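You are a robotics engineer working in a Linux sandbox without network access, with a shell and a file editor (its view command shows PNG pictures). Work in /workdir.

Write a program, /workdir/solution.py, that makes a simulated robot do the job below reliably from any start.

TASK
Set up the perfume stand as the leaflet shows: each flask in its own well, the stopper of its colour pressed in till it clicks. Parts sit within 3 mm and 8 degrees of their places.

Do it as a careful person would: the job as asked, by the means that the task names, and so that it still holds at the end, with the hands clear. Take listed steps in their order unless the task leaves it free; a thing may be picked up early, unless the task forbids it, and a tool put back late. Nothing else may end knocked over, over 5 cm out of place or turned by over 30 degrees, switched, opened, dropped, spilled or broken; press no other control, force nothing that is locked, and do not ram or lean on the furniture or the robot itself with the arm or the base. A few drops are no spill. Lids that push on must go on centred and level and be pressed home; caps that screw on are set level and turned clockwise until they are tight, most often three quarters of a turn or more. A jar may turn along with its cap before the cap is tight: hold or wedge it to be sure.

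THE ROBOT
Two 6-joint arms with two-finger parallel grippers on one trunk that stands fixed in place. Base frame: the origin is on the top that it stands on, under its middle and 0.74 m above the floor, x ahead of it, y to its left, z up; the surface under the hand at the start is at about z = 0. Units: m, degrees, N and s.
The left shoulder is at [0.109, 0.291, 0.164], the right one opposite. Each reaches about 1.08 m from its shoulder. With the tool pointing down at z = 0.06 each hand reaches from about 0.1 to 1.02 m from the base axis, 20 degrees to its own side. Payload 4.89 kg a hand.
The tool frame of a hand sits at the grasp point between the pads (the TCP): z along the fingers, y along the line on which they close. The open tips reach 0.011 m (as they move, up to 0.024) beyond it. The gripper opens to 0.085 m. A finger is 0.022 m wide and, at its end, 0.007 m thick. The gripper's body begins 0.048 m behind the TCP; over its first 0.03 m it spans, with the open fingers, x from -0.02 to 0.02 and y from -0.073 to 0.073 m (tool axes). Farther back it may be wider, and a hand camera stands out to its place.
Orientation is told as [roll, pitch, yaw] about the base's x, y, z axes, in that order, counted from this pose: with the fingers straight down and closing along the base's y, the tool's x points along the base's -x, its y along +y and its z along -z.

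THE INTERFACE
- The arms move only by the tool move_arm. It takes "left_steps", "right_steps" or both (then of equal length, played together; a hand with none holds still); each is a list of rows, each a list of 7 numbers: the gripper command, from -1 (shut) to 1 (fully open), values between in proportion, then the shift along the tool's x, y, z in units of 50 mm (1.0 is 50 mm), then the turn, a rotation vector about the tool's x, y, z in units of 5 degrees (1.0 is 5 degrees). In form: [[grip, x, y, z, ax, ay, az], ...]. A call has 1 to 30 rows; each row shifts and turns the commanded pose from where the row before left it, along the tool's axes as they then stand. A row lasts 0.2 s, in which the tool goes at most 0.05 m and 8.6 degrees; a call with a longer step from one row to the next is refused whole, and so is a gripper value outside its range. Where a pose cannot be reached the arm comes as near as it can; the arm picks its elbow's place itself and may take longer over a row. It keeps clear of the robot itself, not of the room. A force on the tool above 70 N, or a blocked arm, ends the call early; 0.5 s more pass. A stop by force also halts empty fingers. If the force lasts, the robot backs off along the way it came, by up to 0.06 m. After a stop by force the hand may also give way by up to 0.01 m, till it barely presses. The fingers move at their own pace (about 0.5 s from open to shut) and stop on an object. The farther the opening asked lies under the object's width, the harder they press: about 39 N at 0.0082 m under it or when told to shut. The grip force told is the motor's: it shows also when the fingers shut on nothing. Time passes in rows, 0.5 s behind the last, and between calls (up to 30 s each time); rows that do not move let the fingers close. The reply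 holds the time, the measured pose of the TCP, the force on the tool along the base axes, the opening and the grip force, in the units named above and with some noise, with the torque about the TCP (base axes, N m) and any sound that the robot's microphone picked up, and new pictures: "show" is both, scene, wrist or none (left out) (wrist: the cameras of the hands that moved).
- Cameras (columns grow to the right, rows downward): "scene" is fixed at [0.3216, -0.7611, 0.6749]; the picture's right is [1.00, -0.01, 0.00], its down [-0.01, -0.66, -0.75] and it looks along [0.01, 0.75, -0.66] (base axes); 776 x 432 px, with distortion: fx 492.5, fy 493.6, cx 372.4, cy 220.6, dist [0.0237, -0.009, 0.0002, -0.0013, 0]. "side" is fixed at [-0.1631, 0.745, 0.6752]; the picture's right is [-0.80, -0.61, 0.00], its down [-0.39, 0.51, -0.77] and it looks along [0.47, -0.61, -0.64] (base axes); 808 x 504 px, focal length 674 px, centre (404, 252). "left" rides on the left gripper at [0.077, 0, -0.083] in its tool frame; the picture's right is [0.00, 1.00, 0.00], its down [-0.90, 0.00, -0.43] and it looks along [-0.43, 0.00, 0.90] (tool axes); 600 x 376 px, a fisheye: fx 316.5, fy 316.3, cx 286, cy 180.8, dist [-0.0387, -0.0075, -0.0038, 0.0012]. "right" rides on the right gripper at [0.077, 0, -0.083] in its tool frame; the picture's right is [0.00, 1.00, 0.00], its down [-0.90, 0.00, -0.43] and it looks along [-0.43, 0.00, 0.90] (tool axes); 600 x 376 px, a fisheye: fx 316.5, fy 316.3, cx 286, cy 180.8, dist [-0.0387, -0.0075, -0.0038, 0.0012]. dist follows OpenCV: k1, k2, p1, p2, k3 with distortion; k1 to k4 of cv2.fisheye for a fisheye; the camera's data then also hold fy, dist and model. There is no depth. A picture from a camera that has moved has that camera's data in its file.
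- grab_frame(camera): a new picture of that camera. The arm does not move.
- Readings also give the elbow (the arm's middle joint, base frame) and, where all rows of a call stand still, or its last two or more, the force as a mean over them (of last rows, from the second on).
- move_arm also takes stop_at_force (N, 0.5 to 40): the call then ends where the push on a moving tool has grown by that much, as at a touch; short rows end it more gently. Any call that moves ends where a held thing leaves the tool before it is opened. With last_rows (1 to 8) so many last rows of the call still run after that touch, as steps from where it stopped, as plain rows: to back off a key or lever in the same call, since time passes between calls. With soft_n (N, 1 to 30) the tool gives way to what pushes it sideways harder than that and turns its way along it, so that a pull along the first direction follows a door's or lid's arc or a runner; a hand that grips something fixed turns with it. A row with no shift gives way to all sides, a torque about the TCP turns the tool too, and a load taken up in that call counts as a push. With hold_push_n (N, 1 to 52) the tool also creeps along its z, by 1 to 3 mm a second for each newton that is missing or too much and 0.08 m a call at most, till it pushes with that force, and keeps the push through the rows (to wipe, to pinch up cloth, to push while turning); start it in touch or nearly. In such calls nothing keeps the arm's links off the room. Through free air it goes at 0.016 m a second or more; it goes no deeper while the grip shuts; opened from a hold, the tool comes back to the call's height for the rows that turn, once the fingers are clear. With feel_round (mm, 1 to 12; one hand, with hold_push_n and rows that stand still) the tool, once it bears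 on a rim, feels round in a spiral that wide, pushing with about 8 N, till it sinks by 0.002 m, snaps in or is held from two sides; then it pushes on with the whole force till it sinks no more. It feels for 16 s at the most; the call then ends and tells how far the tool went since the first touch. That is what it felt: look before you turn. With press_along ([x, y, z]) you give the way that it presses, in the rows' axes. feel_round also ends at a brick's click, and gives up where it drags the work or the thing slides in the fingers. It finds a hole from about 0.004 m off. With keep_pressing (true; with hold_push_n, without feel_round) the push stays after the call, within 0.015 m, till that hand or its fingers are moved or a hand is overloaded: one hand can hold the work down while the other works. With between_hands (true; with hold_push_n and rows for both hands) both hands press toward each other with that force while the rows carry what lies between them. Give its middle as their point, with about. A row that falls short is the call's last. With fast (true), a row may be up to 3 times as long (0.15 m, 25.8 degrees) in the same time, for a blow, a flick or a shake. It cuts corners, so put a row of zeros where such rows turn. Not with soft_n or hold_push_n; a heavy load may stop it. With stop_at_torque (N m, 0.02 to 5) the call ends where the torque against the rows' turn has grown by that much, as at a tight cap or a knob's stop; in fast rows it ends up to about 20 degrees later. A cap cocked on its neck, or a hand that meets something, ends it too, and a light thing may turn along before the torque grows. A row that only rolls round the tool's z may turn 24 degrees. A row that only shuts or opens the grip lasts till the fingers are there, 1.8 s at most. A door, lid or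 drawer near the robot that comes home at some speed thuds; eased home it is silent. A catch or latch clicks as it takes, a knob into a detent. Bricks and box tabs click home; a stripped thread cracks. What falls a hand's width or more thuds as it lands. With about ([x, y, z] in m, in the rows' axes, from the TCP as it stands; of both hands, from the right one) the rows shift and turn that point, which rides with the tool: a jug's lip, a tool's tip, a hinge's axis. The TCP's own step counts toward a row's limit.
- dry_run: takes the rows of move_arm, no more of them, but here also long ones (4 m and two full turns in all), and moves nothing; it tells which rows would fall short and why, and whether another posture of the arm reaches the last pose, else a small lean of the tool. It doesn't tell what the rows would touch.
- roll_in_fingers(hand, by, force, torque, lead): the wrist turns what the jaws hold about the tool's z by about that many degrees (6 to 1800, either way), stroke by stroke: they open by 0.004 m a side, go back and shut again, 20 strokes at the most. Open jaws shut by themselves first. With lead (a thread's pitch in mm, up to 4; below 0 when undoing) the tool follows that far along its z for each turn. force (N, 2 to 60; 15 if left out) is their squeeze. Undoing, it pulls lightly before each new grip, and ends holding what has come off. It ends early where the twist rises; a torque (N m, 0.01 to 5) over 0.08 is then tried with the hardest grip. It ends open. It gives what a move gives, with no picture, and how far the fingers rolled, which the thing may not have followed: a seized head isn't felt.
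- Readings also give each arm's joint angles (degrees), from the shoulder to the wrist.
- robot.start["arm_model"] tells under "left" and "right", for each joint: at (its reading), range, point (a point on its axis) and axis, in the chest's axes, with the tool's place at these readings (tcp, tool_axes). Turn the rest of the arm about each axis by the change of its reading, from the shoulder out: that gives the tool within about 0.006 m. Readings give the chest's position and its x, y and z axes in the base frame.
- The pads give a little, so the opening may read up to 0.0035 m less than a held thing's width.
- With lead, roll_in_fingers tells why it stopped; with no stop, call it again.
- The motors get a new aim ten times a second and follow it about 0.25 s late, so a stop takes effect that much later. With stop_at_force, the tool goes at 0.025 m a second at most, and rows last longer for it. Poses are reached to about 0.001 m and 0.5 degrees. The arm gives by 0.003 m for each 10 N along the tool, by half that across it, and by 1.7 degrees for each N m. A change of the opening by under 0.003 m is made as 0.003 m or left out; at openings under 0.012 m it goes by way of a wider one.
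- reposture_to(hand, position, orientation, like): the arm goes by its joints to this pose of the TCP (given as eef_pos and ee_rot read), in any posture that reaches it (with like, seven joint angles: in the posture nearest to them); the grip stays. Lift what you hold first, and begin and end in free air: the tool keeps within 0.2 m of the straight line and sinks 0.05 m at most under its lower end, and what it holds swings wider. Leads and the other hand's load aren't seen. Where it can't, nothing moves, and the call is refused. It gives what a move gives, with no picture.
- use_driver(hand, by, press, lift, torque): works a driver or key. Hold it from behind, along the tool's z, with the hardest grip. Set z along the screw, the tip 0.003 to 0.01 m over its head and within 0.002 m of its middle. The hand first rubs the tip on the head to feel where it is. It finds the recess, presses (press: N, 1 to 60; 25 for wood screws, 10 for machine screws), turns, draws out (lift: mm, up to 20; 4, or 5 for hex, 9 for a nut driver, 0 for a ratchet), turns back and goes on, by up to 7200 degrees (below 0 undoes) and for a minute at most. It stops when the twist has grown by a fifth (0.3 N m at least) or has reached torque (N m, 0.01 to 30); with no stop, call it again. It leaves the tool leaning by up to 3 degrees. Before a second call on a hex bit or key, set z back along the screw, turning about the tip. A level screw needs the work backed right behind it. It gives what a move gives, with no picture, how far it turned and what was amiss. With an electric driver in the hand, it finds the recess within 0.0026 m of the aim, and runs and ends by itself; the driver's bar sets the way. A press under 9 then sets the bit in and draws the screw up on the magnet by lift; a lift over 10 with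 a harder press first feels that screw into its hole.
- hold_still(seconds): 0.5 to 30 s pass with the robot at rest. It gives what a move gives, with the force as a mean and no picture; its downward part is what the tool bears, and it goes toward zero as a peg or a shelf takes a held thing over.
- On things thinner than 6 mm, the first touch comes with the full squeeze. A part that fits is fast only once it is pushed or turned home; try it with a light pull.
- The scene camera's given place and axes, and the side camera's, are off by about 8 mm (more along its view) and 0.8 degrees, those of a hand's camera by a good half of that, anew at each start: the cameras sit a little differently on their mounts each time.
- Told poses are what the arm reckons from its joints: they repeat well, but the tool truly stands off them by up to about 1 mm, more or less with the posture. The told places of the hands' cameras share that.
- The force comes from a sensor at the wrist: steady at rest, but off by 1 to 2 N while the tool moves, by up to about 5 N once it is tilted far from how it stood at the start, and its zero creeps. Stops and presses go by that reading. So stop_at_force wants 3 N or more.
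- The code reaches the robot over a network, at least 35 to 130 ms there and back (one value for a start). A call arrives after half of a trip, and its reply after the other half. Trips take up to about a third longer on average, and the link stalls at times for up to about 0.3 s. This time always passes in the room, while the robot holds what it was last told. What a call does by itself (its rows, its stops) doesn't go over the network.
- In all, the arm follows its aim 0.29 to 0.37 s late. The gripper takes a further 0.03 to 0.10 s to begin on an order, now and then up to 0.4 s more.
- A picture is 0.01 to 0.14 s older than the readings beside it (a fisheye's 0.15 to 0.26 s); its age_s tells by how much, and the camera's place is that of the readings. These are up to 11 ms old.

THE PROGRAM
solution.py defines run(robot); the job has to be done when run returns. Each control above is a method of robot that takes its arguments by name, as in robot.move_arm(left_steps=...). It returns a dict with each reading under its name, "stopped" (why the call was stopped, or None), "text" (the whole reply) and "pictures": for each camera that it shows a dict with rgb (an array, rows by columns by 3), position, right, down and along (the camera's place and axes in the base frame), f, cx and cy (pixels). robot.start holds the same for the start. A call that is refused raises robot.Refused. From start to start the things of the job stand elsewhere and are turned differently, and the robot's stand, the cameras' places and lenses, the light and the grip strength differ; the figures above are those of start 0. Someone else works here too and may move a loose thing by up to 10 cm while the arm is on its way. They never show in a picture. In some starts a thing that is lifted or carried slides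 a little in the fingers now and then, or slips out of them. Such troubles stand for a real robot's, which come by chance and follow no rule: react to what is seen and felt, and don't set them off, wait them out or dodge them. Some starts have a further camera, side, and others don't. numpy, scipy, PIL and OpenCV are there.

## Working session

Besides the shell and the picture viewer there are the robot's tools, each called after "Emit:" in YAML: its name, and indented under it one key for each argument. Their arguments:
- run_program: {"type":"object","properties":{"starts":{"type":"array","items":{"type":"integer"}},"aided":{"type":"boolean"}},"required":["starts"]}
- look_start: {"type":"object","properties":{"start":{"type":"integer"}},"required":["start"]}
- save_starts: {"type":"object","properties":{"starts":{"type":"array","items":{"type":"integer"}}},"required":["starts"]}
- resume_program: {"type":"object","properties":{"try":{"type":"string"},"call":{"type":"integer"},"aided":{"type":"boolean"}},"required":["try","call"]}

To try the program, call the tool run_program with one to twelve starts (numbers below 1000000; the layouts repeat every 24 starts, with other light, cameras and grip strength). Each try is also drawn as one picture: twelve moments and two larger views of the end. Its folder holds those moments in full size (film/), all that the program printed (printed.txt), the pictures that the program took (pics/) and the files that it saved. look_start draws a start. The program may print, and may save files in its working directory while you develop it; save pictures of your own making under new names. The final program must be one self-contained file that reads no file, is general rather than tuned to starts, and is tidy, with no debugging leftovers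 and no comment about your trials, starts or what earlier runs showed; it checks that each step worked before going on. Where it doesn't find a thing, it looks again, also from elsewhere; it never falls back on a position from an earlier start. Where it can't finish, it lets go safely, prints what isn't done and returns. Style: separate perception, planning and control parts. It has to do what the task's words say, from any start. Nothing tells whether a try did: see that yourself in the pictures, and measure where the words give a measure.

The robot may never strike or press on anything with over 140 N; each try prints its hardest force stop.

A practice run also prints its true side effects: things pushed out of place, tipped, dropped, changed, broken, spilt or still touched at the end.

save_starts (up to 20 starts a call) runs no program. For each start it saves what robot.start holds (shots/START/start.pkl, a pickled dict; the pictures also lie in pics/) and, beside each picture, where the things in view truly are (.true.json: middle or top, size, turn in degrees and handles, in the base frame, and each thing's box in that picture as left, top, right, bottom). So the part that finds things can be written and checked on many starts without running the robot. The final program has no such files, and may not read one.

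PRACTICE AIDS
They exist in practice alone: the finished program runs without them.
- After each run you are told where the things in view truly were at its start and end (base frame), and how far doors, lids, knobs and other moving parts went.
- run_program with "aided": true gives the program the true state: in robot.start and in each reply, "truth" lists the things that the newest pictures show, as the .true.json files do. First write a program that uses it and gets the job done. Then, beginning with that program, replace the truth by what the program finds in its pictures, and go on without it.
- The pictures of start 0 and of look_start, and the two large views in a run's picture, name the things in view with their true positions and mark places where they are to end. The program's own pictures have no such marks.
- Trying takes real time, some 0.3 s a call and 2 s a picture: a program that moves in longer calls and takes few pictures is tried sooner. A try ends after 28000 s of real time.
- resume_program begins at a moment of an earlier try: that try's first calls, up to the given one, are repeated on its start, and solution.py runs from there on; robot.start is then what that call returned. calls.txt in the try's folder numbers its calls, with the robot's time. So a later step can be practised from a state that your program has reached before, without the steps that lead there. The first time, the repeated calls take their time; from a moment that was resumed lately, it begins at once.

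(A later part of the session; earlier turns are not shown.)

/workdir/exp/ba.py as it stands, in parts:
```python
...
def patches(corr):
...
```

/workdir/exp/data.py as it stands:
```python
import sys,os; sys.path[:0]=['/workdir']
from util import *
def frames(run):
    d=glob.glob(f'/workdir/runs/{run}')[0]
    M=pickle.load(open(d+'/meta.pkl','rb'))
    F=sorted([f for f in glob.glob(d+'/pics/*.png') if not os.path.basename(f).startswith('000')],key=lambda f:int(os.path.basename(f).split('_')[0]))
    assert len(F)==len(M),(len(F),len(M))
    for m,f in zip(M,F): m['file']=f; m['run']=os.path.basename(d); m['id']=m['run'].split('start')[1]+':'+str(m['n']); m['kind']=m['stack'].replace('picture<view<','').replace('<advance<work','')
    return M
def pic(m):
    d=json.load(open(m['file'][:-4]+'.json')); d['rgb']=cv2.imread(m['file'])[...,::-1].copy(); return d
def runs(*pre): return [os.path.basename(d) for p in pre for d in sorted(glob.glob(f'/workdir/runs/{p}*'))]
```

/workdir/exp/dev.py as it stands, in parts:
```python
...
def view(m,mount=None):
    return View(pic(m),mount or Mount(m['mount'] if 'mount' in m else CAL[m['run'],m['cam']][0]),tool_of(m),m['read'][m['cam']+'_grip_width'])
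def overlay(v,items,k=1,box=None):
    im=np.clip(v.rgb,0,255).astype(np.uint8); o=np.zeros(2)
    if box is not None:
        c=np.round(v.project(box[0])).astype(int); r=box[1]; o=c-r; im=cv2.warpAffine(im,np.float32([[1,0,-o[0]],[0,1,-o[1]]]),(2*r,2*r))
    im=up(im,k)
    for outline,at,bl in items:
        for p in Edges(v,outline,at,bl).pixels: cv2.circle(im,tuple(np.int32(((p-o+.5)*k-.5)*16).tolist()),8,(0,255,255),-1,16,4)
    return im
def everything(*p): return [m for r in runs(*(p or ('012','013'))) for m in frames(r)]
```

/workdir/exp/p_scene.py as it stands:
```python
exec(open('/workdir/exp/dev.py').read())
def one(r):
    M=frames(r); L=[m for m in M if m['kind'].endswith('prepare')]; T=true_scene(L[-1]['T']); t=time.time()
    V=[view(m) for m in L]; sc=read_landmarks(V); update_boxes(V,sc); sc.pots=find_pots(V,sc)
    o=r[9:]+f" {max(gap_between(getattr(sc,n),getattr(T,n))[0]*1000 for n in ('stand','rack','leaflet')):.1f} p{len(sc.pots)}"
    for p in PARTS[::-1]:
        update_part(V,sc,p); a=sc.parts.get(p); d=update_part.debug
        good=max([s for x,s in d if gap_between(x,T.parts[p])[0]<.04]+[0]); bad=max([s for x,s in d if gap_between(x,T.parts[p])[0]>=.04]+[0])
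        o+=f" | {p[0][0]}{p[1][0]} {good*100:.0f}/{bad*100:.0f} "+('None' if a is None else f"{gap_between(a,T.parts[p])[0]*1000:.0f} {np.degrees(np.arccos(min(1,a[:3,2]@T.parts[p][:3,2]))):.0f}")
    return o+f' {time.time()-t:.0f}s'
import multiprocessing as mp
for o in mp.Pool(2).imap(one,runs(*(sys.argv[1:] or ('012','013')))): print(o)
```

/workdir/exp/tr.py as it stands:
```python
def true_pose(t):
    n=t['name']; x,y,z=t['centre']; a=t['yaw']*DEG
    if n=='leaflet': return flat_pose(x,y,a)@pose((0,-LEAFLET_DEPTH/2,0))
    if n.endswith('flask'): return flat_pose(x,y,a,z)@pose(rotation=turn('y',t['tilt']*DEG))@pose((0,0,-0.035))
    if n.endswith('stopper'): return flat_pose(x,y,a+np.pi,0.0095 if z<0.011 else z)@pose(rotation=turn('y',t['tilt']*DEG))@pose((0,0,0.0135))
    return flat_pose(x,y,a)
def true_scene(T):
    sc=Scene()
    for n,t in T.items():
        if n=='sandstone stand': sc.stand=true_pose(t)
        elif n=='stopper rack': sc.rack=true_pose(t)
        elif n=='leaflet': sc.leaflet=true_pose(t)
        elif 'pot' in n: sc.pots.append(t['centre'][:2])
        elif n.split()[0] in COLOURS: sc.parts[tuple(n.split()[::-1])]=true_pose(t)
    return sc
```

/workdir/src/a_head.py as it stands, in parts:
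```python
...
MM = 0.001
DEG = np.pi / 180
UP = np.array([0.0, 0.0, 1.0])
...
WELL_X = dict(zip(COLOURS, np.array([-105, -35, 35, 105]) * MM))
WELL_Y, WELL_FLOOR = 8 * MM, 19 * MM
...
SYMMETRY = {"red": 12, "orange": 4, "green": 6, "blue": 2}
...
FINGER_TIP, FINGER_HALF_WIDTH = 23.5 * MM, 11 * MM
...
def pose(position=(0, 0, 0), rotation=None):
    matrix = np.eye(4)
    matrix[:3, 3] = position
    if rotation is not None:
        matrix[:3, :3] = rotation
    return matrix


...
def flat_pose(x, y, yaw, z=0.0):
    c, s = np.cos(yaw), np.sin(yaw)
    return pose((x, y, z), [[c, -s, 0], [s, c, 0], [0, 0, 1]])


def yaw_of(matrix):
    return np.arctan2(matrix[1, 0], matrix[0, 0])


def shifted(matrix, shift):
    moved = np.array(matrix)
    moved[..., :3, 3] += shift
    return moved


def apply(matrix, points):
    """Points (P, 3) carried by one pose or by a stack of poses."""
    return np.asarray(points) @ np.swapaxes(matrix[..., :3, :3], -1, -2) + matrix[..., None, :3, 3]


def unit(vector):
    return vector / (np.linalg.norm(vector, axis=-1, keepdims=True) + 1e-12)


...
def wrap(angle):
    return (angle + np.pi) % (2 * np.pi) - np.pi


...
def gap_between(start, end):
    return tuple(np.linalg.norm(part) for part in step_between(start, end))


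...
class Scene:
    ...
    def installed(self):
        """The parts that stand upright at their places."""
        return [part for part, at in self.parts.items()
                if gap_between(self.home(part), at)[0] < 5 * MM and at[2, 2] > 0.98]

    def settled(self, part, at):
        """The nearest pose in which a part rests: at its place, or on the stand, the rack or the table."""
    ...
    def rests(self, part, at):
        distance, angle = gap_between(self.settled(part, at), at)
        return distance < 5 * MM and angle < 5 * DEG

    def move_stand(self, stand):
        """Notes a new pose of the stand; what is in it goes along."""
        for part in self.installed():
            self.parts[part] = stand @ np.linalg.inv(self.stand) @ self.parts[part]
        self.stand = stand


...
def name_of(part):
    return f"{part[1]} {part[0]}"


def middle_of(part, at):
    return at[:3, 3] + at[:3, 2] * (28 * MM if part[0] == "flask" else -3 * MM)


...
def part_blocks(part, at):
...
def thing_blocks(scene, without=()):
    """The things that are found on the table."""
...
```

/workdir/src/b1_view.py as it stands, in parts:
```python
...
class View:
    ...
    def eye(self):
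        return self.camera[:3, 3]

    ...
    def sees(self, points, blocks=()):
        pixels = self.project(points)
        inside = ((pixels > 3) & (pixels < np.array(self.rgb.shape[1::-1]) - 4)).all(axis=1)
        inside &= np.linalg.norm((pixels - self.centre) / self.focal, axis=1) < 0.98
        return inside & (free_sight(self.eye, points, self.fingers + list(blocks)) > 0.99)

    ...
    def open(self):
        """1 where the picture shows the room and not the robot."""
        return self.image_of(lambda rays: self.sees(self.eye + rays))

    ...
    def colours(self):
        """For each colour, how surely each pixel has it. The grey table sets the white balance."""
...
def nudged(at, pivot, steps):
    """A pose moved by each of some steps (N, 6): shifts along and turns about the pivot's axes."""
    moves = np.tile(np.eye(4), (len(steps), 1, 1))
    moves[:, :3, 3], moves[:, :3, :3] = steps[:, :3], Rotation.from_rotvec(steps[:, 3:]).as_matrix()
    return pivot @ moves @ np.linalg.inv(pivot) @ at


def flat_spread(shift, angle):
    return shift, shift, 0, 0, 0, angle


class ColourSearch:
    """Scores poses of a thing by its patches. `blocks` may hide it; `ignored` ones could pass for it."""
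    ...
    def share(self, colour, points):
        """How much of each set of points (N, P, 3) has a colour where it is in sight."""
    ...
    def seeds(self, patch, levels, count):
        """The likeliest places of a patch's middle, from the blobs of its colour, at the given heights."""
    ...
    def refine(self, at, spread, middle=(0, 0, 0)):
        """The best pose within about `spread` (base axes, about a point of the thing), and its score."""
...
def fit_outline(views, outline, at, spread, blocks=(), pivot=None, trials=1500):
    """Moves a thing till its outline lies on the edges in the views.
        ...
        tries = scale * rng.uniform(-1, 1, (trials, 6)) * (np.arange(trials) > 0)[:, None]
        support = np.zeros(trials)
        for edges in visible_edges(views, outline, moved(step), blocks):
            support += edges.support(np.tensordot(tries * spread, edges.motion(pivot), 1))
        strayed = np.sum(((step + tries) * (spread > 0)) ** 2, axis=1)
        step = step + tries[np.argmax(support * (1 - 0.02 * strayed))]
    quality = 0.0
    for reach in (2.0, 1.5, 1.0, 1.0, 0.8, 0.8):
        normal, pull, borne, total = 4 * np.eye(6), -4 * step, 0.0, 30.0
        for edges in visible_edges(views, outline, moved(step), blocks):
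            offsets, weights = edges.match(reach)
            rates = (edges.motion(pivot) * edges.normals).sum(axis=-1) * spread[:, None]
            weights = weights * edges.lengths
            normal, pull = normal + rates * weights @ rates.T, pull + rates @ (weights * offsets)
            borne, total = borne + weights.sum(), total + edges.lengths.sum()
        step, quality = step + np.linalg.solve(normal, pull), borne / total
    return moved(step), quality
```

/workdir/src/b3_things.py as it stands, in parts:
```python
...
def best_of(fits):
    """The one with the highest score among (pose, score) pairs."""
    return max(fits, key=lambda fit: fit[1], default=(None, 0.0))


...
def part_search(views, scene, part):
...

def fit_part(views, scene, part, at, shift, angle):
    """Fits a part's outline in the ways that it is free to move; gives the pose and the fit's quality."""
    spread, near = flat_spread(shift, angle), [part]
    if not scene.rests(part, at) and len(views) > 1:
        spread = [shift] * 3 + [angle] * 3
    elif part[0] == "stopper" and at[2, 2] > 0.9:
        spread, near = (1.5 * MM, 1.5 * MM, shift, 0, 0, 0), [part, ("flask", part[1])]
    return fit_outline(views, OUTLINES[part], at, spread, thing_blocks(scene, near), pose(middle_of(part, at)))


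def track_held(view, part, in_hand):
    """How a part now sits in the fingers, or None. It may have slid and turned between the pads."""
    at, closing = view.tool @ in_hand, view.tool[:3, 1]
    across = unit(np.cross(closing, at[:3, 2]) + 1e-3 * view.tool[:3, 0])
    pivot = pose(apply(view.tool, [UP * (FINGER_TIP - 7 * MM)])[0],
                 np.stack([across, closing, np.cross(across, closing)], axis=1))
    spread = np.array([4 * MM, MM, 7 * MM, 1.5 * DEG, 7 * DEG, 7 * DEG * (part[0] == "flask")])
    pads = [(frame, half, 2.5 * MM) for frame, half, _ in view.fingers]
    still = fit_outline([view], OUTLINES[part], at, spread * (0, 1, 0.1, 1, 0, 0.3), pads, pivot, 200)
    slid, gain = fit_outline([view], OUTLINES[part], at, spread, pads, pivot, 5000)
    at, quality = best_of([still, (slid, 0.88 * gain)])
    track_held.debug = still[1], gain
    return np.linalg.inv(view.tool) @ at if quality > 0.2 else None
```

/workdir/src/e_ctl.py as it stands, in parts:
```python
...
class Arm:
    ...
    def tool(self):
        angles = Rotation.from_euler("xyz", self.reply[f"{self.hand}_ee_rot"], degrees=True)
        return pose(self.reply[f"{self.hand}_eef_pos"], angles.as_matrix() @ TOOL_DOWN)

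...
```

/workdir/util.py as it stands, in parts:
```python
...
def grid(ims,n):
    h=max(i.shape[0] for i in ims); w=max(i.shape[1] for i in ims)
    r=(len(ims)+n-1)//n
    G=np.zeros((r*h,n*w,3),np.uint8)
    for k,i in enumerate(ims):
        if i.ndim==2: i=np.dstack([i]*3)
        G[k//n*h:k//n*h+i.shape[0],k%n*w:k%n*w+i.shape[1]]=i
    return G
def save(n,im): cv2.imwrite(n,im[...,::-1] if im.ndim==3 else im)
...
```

```bash
cd /workdir; export OMP_NUM_THREADS=1; python - <<'E'
s=open('src/b3_things.py').read()
a=s.index('def track_held')
s=s[:a]+'''def track_held(view, part, in_hand):
    """How a part now sits in the fingers, or None. It may have slid and turned between the pads."""
    at, closing = view.tool @ in_hand, view.tool[:3, 1]
    across = unit(np.cross(closing, at[:3, 2]) + 1e-3 * view.tool[:3, 0])
    pivot = pose(apply(view.tool, [UP * (FINGER_TIP - 7 * MM)])[0],
                 np.stack([across, closing, np.cross(across, closing)], axis=1))
    seen_across = 1 - (across @ unit(pivot[:3, 3] - view.eye)) ** 2
    spread = np.array([4 * MM * seen_across, MM, 7 * MM, 1.5 * DEG, 6 * DEG, 7 * DEG * (part[0] == "flask")])
    still = fit_outline([view], OUTLINES[part], at, spread * (0, 1, 0.1, 1, 0, 0.3), (), pivot, 200)
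    slid, quality = fit_outline([view], OUTLINES[part], at, spread, (), pivot, 5000)
    track_held.debug = still[1], quality
    at, quality = best_of([still, (slid, 0.88 * quality)])
    return np.linalg.inv(view.tool) @ at if quality > 0.25 else None


'''
open('src/b3_things.py','w').write(s)
s=open('src/b1_view.py').read()
s=s.replace("4 * np.eye(6), -4 * step","20 * np.eye(6), -20 * step")
open('src/b1_view.py','w').write(s)
E
python exp/p_held.py
```

```text
2:155 ('flask', 'orange') hover [ 0.39  0.17 -4.28  0.42] [0.07 0.01 0.67 0.52] [ 0.14 -0.24  1.82] [0.26 0.59]
33:168 ('flask', 'blue') hover [-0.75  0.36 -7.04  0.23] [ 0.1   0.7  -0.88  0.22] [-0.19  0.12  2.65] [0.22 0.51]
34:260 ('stopper', 'red') hover [ 0.68 -0.21 -3.47 -1.44] [ 1.54 -0.26 -2.95 -1.51] [ 0.06  0.   -0.1 ] [0.49 0.5 ]
36:131 ('flask', 'orange') pick [ 0.13 -0.05 -2.5   0.  ] [ 0.14  0.13 -0.67  0.01] [0.01 0.   0.25] [0.47 0.5 ]
flask 127 
 [-0.3   0.04  0.03  0.   -0.3   0.04  0.03  0.16  0.01  0.    0.    0.57  0.59] 
 [0.53 0.4  0.9  0.36 0.52 0.4  0.49 0.28 0.24 0.12 0.37 0.07 0.06] 0.41976627738216626
stopper 68 
 [-0.05  0.01  0.   -0.    0.04 -0.02 -0.01  0.   -0.   -0.    0.01  0.57  0.58] 
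 [0.52 0.36 0.58 0.31 0.55 0.43 0.54 0.33 0.16 0.   0.3  0.08 0.08] 0.35432512802250893
```

```bash
cd /workdir; export OMP_NUM_THREADS=1; python - <<'E'
s=open('src/b3_things.py').read()
a=s.index('def fit_part'); b=s.index('def track_held')
s=s[:a]+'''def fit_part(views, scene, part, at, shift):
    """Fits a part's outline in the ways that it is free to move; gives the pose and the fit's quality."""
    spread = flat_spread(shift, 8 * DEG)
    if len(views) > 1 and not scene.rests(part, at):
        spread = [4 * MM] * 3 + [8 * DEG] * 3
    elif part[0] == "stopper" and at[2, 2] > 0.9:
        spread = (2 * MM, 2 * MM, 4 * MM, 0, 0, 0)
    return fit_outline(views, OUTLINES[part], at, spread, thing_blocks(scene, [part]), pose(middle_of(part, at)))


def track_part(views, scene, part, at):
    """The exact pose of a part that is within a few millimetres of `at`, or None."""
    at, quality = fit_part(views, scene, part, at, 4 * MM)
    search = ColourSearch(views, PATCHES[part])
    coloured = search.share(part[1], apply(at[None], search.patches[0].inside))[0]
    track_part.debug = quality, coloured
    return at if quality > 0.35 and (coloured > 0.25 or part[0] == "flask") else None


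def measure_part(views, scene, part, at):
    """The exact pose of a part that is only roughly at `at`, or None."""
    if at[2, 2] < 0.9:
        search = ColourSearch(views, PATCHES[part], thing_blocks(scene, [part]))
        at, _ = search.refine(at, flat_spread(12 * MM, 20 * DEG), search.patches[0].inside.mean(axis=0))
    starts = [at]
    if part[0] == "flask":
        starts = [at @ flat_pose(0, 0, spin * DEG) for spin in range(0, 360 // SYMMETRY[part[1]], 15)]
        if scene.rests(part, at) and at[2, 2] < 0.9:
            starts = [scene.settled(part, start) for start in starts]
    at, _ = best_of(fit_part(views, scene, part, start, 9 * MM) for start in starts)
    return track_part(views, scene, part, at)


def track_stand(view, scene, held):
    """The stand's exact pose, from its bars or, under a held stopper, from that one's flask; or None."""
    part, in_hand = held
    blocks = part_blocks(part, view.tool @ in_hand)
    if part[0] == "flask":
        stand, quality = fit_outline([view], bar_outline, scene.stand, flat_spread(4 * MM, DEG),
                                     blocks + thing_blocks(scene, ["stand"]), scene.home(part))
    else:
        flask = "flask", part[1]
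        at = scene.parts[flask]
        found, quality = fit_outline([view], OUTLINES[flask], at, flat_spread(4 * MM, 0),
                                     blocks + thing_blocks(scene, [flask]))
        stand = shifted(scene.stand, (found - at)[:3, 3])
    track_stand.debug = quality
    return stand if quality > 0.25 else None


'''+s[b:]
open('src/b3_things.py','w').write(s)
E
cat > exp/p_track.py <<'E'
exec(open('/workdir/exp/dev.py').read())
A=everything(); import collections
def one(i):
    m=A[i]; p=m['part']; k=m['kind']; rng=np.random.default_rng(i)
    if k not in('look<examine','confirm<pick','confirm<press') and 'hover' not in k: return
    sc=true_scene(m['T']); v=view(m); t=sc.parts[p]
    if 'hover' in k:
        S=sc.stand; del sc.parts[p]; sc.move_stand(S@flat_pose(.002,-.001,0)); r=track_stand(v,sc,(p,np.linalg.inv(v.tool)@t)); q=track_stand.debug; w=[(WELL_X[p[1]],WELL_Y,0)]
        sc.move_stand(S@flat_pose(*(.012*unit(rng.normal(size=2))),0)); track_stand(v,sc,(p,np.linalg.inv(v.tool)@t))
        return ('stand',p[0]),m['id'],[99 if r is None else np.linalg.norm(apply(r,w)-apply(S,w))*1000,0,q,0,track_stand.debug,0]
    if t[2,2]<.5:
        c=pose(m['T'][name_of(p)]['centre']); t=best_of(fit_part([v],sc,p,c@flat_pose(0,0,a*np.pi/2)@np.linalg.inv(c)@t,.003) for a in range(4))[0]
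    home=p in sc.installed()
    if k=='look<examine':
        s=.003 if home else .007; st=nudged(t,pose(t[:3,3]),rng.uniform(-1,1,(1,6))*flat_spread(s*(p[0]=='flask' or not home),3 if t[2,2]>.9 else .2))[0]; f=measure_part
    else: st=shifted(t,[.001,-.001,0]); f=track_part
    r=f([v],sc,p,st); d=track_part.debug
    f([v],sc,p,shifted(t,np.r_[(.04 if f is measure_part else .012)*unit(rng.normal(size=2)),0])); n=SYMMETRY[p[1]]
    ang=0 if r is None or p==('flask','red') or (home and p[0]=='stopper') else abs(wrap(n*(yaw_of(r)-yaw_of(t)))/n/DEG) if t[2,2]>.9 else np.degrees(np.arccos(min(1,r[:3,2]@t[:3,2])))
    return (k,p[0],home),m['id'],[99 if r is None else gap_between(r,t)[0]*1000,ang,*d,*track_part.debug]
import multiprocessing as mp
R=collections.defaultdict(list)
for o in mp.Pool(2).imap(one,range(len(A)),20):
    if o: R[o[0]].append(o[1:])
for k,L in R.items():
    X=np.array([x for _,x in L]); print(k,len(L),'med',np.median(X,0),'min',X[:,2:4].min(0),'neg95',np.quantile(X[:,4],[.95,1]))
    print('   bad',[(i,np.round(x[:4],2).tolist()) for i,x in L if x[0]>2.5 or x[1]>3][:8])
E
time python exp/p_track.py
```

```text
('look<examine', 'flask', False) 68 med [0.49 0.15 0.74 0.29 0.11 0.  ] min [0.3  0.01] neg95 [0.23 0.53]
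   bad [('36:221', [99.0, 0.0, 0.3, 0.23]), ('36:233', [99.0, 0.0, 0.31, 0.22]), ('36:257', [99.0, 0.0, 0.34, 0.29])]
('confirm<pick', 'flask', False) 127 med [0.57 0.16 0.53 0.27 0.13 0.17] min [0.29 0.03] neg95 [0.25 0.33]
   bad [('36:201', [99.0, 0.0, 0.29, 0.28])]
('stand', 'flask') 70 med [0.58 0.   0.77 0.   0.39 0.  ] min [0.57 0.  ] neg95 [0.54 0.57]
   bad []
('look<examine', 'flask', True) 52 med [0.57 0.18 0.76 0.23 0.11 0.  ] min [0.46 0.04] neg95 [0.19 0.23]
   bad []
('look<examine', 'stopper', False) 124 med [0.01 0.   0.66 0.8  0.09 0.  ] min [0. 0.] neg95 [0.64 0.75]
   bad [('31:291', [99.0, 0.0, 0.19, 0.0]), ('36:291', [99.0, 0.0, 0.0, 0.0])]
('confirm<pick', 'stopper', False) 198 med [0.01 0.   0.63 0.79 0.16 0.44] min [0.39 0.  ] neg95 [0.24 0.35]
   bad [('24:244', [99.0, 0.0, 0.67, 0.0]), ('29:255', [99.0, 0.0, 0.5, 0.25]), ('29:317', [99.0, 0.0, 0.39, 0.0])]
('stand', 'stopper') 42 med [0.84 0.   0.45 0.   0.15 0.  ] min [0.33 0.  ] neg95 [0.29 0.37]
   bad []
('look<examine', 'stopper', True) 38 med [1.85 0.   0.47 0.81 0.08 0.  ] min [0.3  0.66] neg95 [0.17 0.2 ]
   bad [('6:277', [99.0, 0.0, 0.35, 0.81]), ('24:222', [3.87, 0.0, 0.46, 0.81]), ('27:189', [6.14, 0.0, 0.5, 0.82]), ('27:296', [3.97, 0.0, 0.51, 0.79]), ('32:222', [2.58, 0.0, 0.52, 0.83]), ('32:387', [2.87, 0.0, 0.56, 0.79]), ('33:208', [99.0, 0.0, 0.3, 0.73]), ('34:227', [3.76, 0.0, 0.59, 0.82])]
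('confirm<press', 'stopper', True) 76 med [1.35 0.   0.49 0.81 0.05 0.33] min [0.39 0.65] neg95 [0.26 0.28]
   bad []
real	2m14.352s
user	4m15.170s
sys	0m8.558s
```

```bash
cd /workdir; export OMP_NUM_THREADS=1; cat > /tmp/a.py <<'E'
exec(open('/workdir/exp/dev.py').read())
p=('flask','green'); L=[m for m in frames('013_start36') if m['part']==p and m['T']['green flask']['tilt']>45]; ims=[]
for m in L[:8]:
    sc=true_scene(m['T']); v=view(m); t=sc.parts[p]; c=pose(m['T'][name_of(p)]['centre'])
    at,q=best_of(fit_part([v],sc,p,c@flat_pose(0,0,a*np.pi/2)@np.linalg.inv(c)@t,.005) for a in range(4)); print(m['id'],m['kind'],m['T']['green flask'],q)
    ims.append(lab(overlay(v,[(OUTLINES[p],at,thing_blocks(sc,[p]))],2,(c[:3,3],110)),m['id']))
save('v/a.png',grid(ims,4))
E
python /tmp/a.py; python exp/p_scene.py
```

```text
36:80 look<examine {'name': 'green flask', 'centre': [0.305, 0.049, 0.017], 'size': [0.034, 0.039, 0.07], 'yaw': 87.0, 'tilt': 90, 'foot_top_z': [-0.008, 0.043]} 0.5323727936402564
36:85 confirm<pick {'name': 'green flask', 'centre': [0.305, 0.049, 0.017], 'size': [0.034, 0.039, 0.07], 'yaw': 87.0, 'tilt': 90, 'foot_top_z': [-0.008, 0.043]} 0.392085996195192
36:144 look<examine {'name': 'green flask', 'centre': [0.305, 0.048, 0.017], 'size': [0.034, 0.039, 0.07], 'yaw': 87.0, 'tilt': 90, 'foot_top_z': [-0.008, 0.043]} 0.3771426797547207
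36:148 confirm<pick {'name': 'green flask', 'centre': [0.305, 0.048, 0.017], 'size': [0.034, 0.039, 0.07], 'yaw': 87.0, 'tilt': 90, 'foot_top_z': [-0.008, 0.043]} 0.45621549292164887
36:156 look<examine {'name': 'green flask', 'centre': [0.305, 0.048, 0.017], 'size': [0.034, 0.039, 0.07], 'yaw': 87.0, 'tilt': 90, 'foot_top_z': [-0.008, 0.043]} 0.5436169274570184
36:160 confirm<pick {'name': 'green flask', 'centre': [0.305, 0.048, 0.017], 'size': [0.034, 0.039, 0.07], 'yaw': 87.0, 'tilt': 90, 'foot_top_z': [-0.008, 0.043]} 0.40891324834786935
36:197 look<examine {'name': 'green flask', 'centre': [0.305, 0.048, 0.017], 'size': [0.034, 0.039, 0.07], 'yaw': 87.0, 'tilt': 90, 'foot_top_z': [-0.008, 0.043]} 0.3674908445857954
36:201 confirm<pick {'name': 'green flask', 'centre': [0.305, 0.048, 0.017], 'size': [0.034, 0.039, 0.07], 'yaw': 87.0, 'tilt': 90, 'foot_top_z': [-0.008, 0.043]} 0.4034333248753316
2 0.3 p2 | sb 54/18 3 3 | sg 45/14 1 1 | so 40/23 1 0 | sr 45/13 1 1 | fb 42/0 2 0 | fg 43/0 1 0 | fo 55/25 3 0 | fr 32/13 1 0 24s
6 1.0 p2 | sb 59/17 2 1 | sg 56/16 1 0 | so 24/20 7 67 | sr 53/14 1 1 | fb 41/5 1 0 | fg 40/0 1 0 | fo 53/13 1 0 | fr 26/10 2 0 24s
24 1.0 p2 | sb 48/15 1 1 | sg 41/16 1 3 | so 48/21 1 1 | sr 46/17 1 2 | fb 38/2 2 0 | fg 42/14 1 0 | fo 43/27 2 0 | fr 33/8 3 0 24s
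25 0.8 p1 | sb 55/19 1 0 | sg 56/14 1 1 | so 52/19 1 2 | sr 41/14 1 7 | fb 34/10 3 0 | fg 34/0 1 0 | fo 54/24 1 0 | fr 34/0 2 0 24s
27 1.0 p2 | sb 45/15 22 95 | sg 53/15 2 0 | so 38/21 1 1 | sr 50/15 1 1 | fb 35/0 1 0 | fg 45/18 1 0 | fo 55/26 0 0 | fr 36/0 1 0 24s
28 1.4 p2 | sb 38/11 2 3 | sg 54/18 1 1 | so 49/21 1 1 | sr 47/16 2 2 | fb 0/14 361 0 | fg 37/0 2 0 | fo 47/26 2 0 | fr 29/16 1 0 24s
29 1.3 p2 | sb 63/13 0 1 | sg 58/16 1 0 | so 55/21 1 3 | sr 49/18 1 0 | fb 33/15 2 0 | fg 46/0 5 0 | fo 57/28 2 0 | fr 35/9 1 0 24s
31 1.8 p1 | sb 42/15 2 1 | sg 48/15 0 0 | so 42/23 1 1 | sr 44/15 1 1 | fb 39/0 3 0 | fg 43/0 1 0 | fo 58/25 1 0 | fr 37/14 3 0 23s
32 0.7 p2 | sb 41/15 1 0 | sg 41/18 1 1 | so 30/20 2 2 | sr 43/14 3 0 | fb 35/0 3 0 | fg 45/0 1 0 | fo 51/25 1 0 | fr 34/6 1 0 24s
33 1.4 p2 | sb 59/24 1 0 | sg 59/15 1 0 | so 48/23 1 0 | sr 62/17 2 1 | fb 30/23 0 0 | fg 42/0 0 0 | fo 61/0 1 0 | fr 30/8 2 0 24s
34 1.5 p2 | sb 48/15 20 90 | sg 51/19 1 0 | so 41/19 5 0 | sr 52/13 0 0 | fb 35/3 3 0 | fg 47/5 4 0 | fo 62/24 3 0 | fr 31/17 2 0 25s
35 1.8 p2 | sb 55/16 1 2 | sg 58/16 1 0 | so 34/24 1 0 | sr 43/16 2 1 | fb 36/0 4 0 | fg 45/0 8 0 | fo 51/28 1 0 | fr 32/3 2 0 26s
36 1.1 p2 | sb 46/18 2 1 | sg 50/15 0 0 | so 33/20 2 2 | sr 50/13 1 1 | fb 24/18 2 0 | fg 38/0 1 0 | fo 55/24 1 0 | fr 31/0 7 0 26s
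37 1.1 p2 | sb 48/16 3 2 | sg 43/17 1 4 | so 46/20 1 1 | sr 41/12 1 1 | fb 36/13 0 0 | fg 48/0 3 0 | fo 53/21 3 0 | fr 28/19 1 0 26s
```

View /workdir/v/a.png

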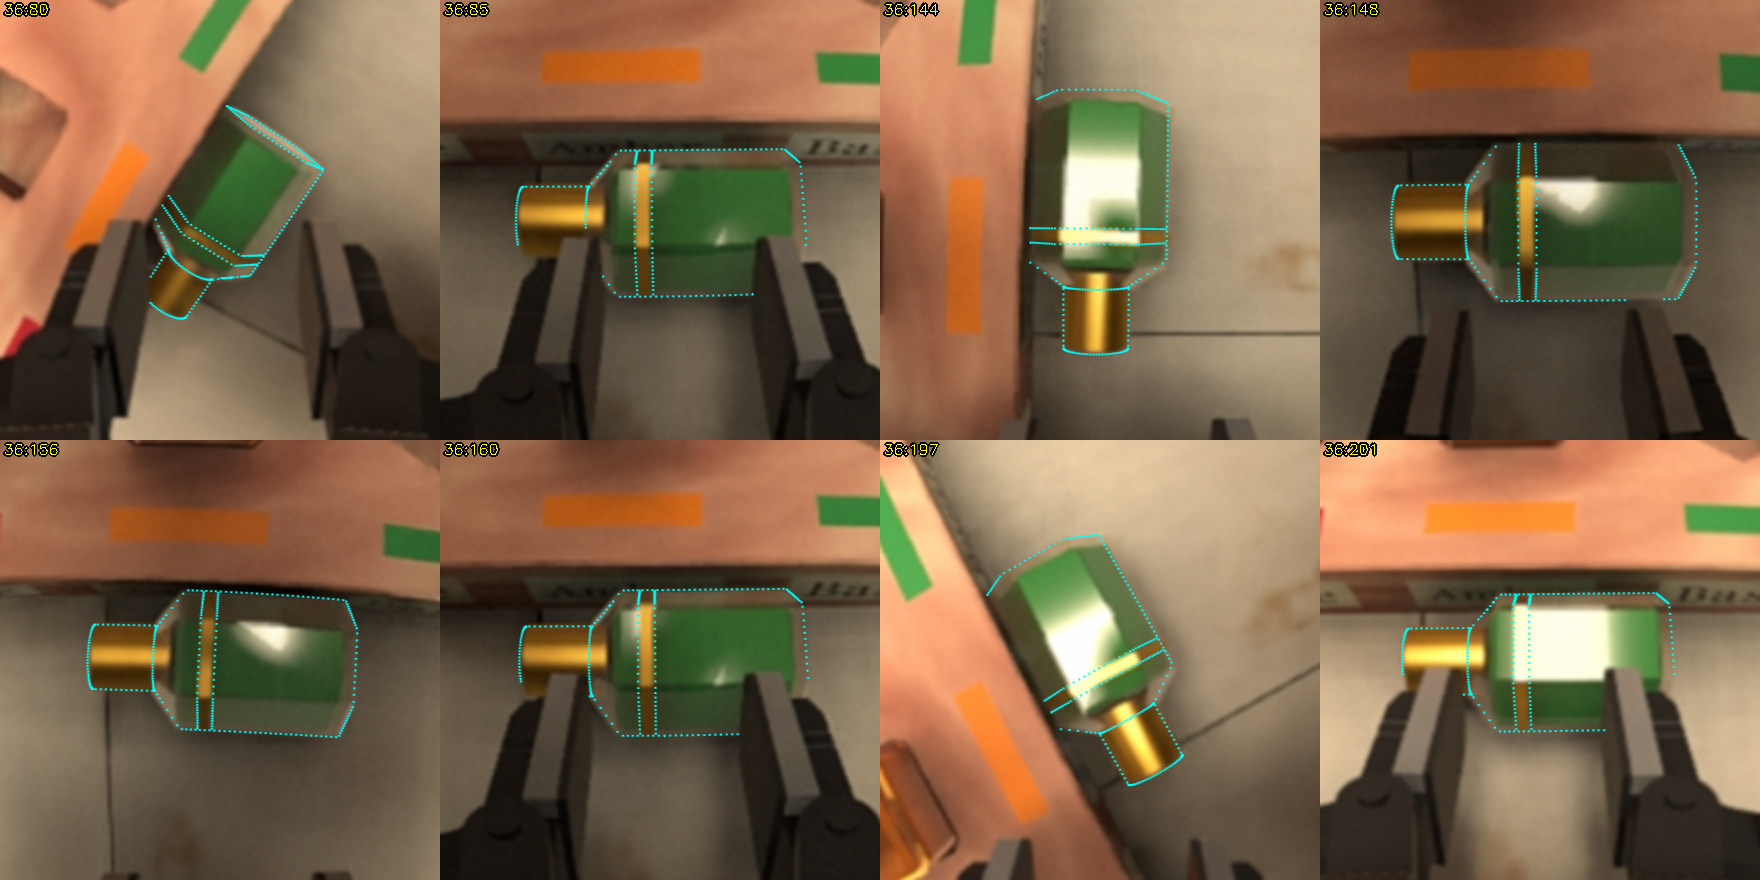

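```bash
cd /workdir; export OMP_NUM_THREADS=1; cat > /tmp/a.py <<'E'
exec(open('/workdir/exp/dev.py').read())
ims=[]
C=dict(red=(255,0,0),orange=(255,0,120),green=(0,255,0),blue=(0,80,255),gold=(0,255,255),clay=(120,120,0))
for r,p in (('013_start28',('flask','blue')),('012_start6',('stopper','orange')),('013_start25',0),('013_start31',0)):
    L=[m for m in frames(r) if m['kind'].endswith('prepare')]; sc=true_scene(L[-1]['T']); V=list(map(view,L))
    if p:
        c=middle_of(p,sc.parts[p]); s=part_search(V,sc,p); print(c,np.array(s.seeds(s.patches[0],np.arange(.01,.12,.01),8)))
    else:
        s=ColourSearch(V,PATCHES['pot']); F=[s.refine(pose((*q,0)),flat_spread(.02,0)) for q in sc.pots]; print([f[1] for f in F],sc.pots,np.array(s.seeds(s.patches[0],[.045],12))); c=min(F,key=lambda f:f[1])[0][:3,3]+UP*.04
    V=[v for v in V if v.sees(c[None])[0]][:10]; a=[];b=[]
    for v in V:
        k,w=(3,30) if p else (2,45)
        a.append(overlay(v,[],k,(c,w))); v.rgb=sum(v.colours[c][...,None]*np.array(k) for c,k in C.items()); b.append(overlay(v,[],k,(c,w)))
    ims+=a+[0*a[0]]*(10-len(a))+b+[0*a[0]]*(10-len(a))
save('v/a.png',grid(ims,10))
E
python /tmp/a.py
```

```text
[0.16 0.1  0.03] [[-0.17 -0.08  0.01]
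 [-0.13 -0.06  0.03]
 [-0.1  -0.04  0.05]
 [-0.07 -0.02  0.07]
 [-0.    0.01  0.11]
 [ 0.17  0.09  0.05]
 [ 0.16  0.11  0.03]
 [-0.04 -0.01  0.09]]
[ 0.2  -0.27  0.01] [[ 0.2  -0.28  0.01]
 [ 0.2  -0.27  0.03]
 [ 0.17  0.31  0.05]
 [ 0.16  0.68  0.1 ]
 [ 0.16  0.69  0.08]
 [ 0.2  -0.25  0.06]
 [ 0.22  0.18  0.05]
 [ 0.79  0.64  0.01]]
[np.float64(0.5003647530215911), np.float64(0.5114139184191987)] [[0.66, 0.49], [0.64, -0.55]] [[ 0.52 -0.09  0.04]
 [ 0.27  0.23  0.04]
 [ 0.64  0.44  0.04]
 [ 0.54 -0.11  0.04]
 [-0.07 -0.24  0.04]
 [ 0.76 -0.02  0.04]
 [ 0.78  0.21  0.04]
 [ 0.18  0.02  0.04]
 [ 0.54  0.11  0.04]
 [-0.19 -0.28  0.04]
 [ 0.18 -0.65  0.04]
 [ 0.67 -0.16  0.05]]
[np.float64(0.5224187285965812), np.float64(0.5287123553606928)] [[0.66, 0.59], [0.64, -0.45]] [[ 0.5  -0.08  0.04]
 [ 0.31  0.39  0.04]
 [ 0.65 -0.14  0.04]
 [ 0.2   0.27  0.04]
 [ 0.65  0.19  0.04]
 [ 0.67  0.6   0.04]
 [ 0.51  0.13  0.04]
 [ 0.29  0.36  0.05]
 [ 0.16  0.05  0.04]
 [-0.15 -0.53  0.05]
 [-0.22 -0.46  0.05]
 [ 0.53 -0.1   0.05]]
```

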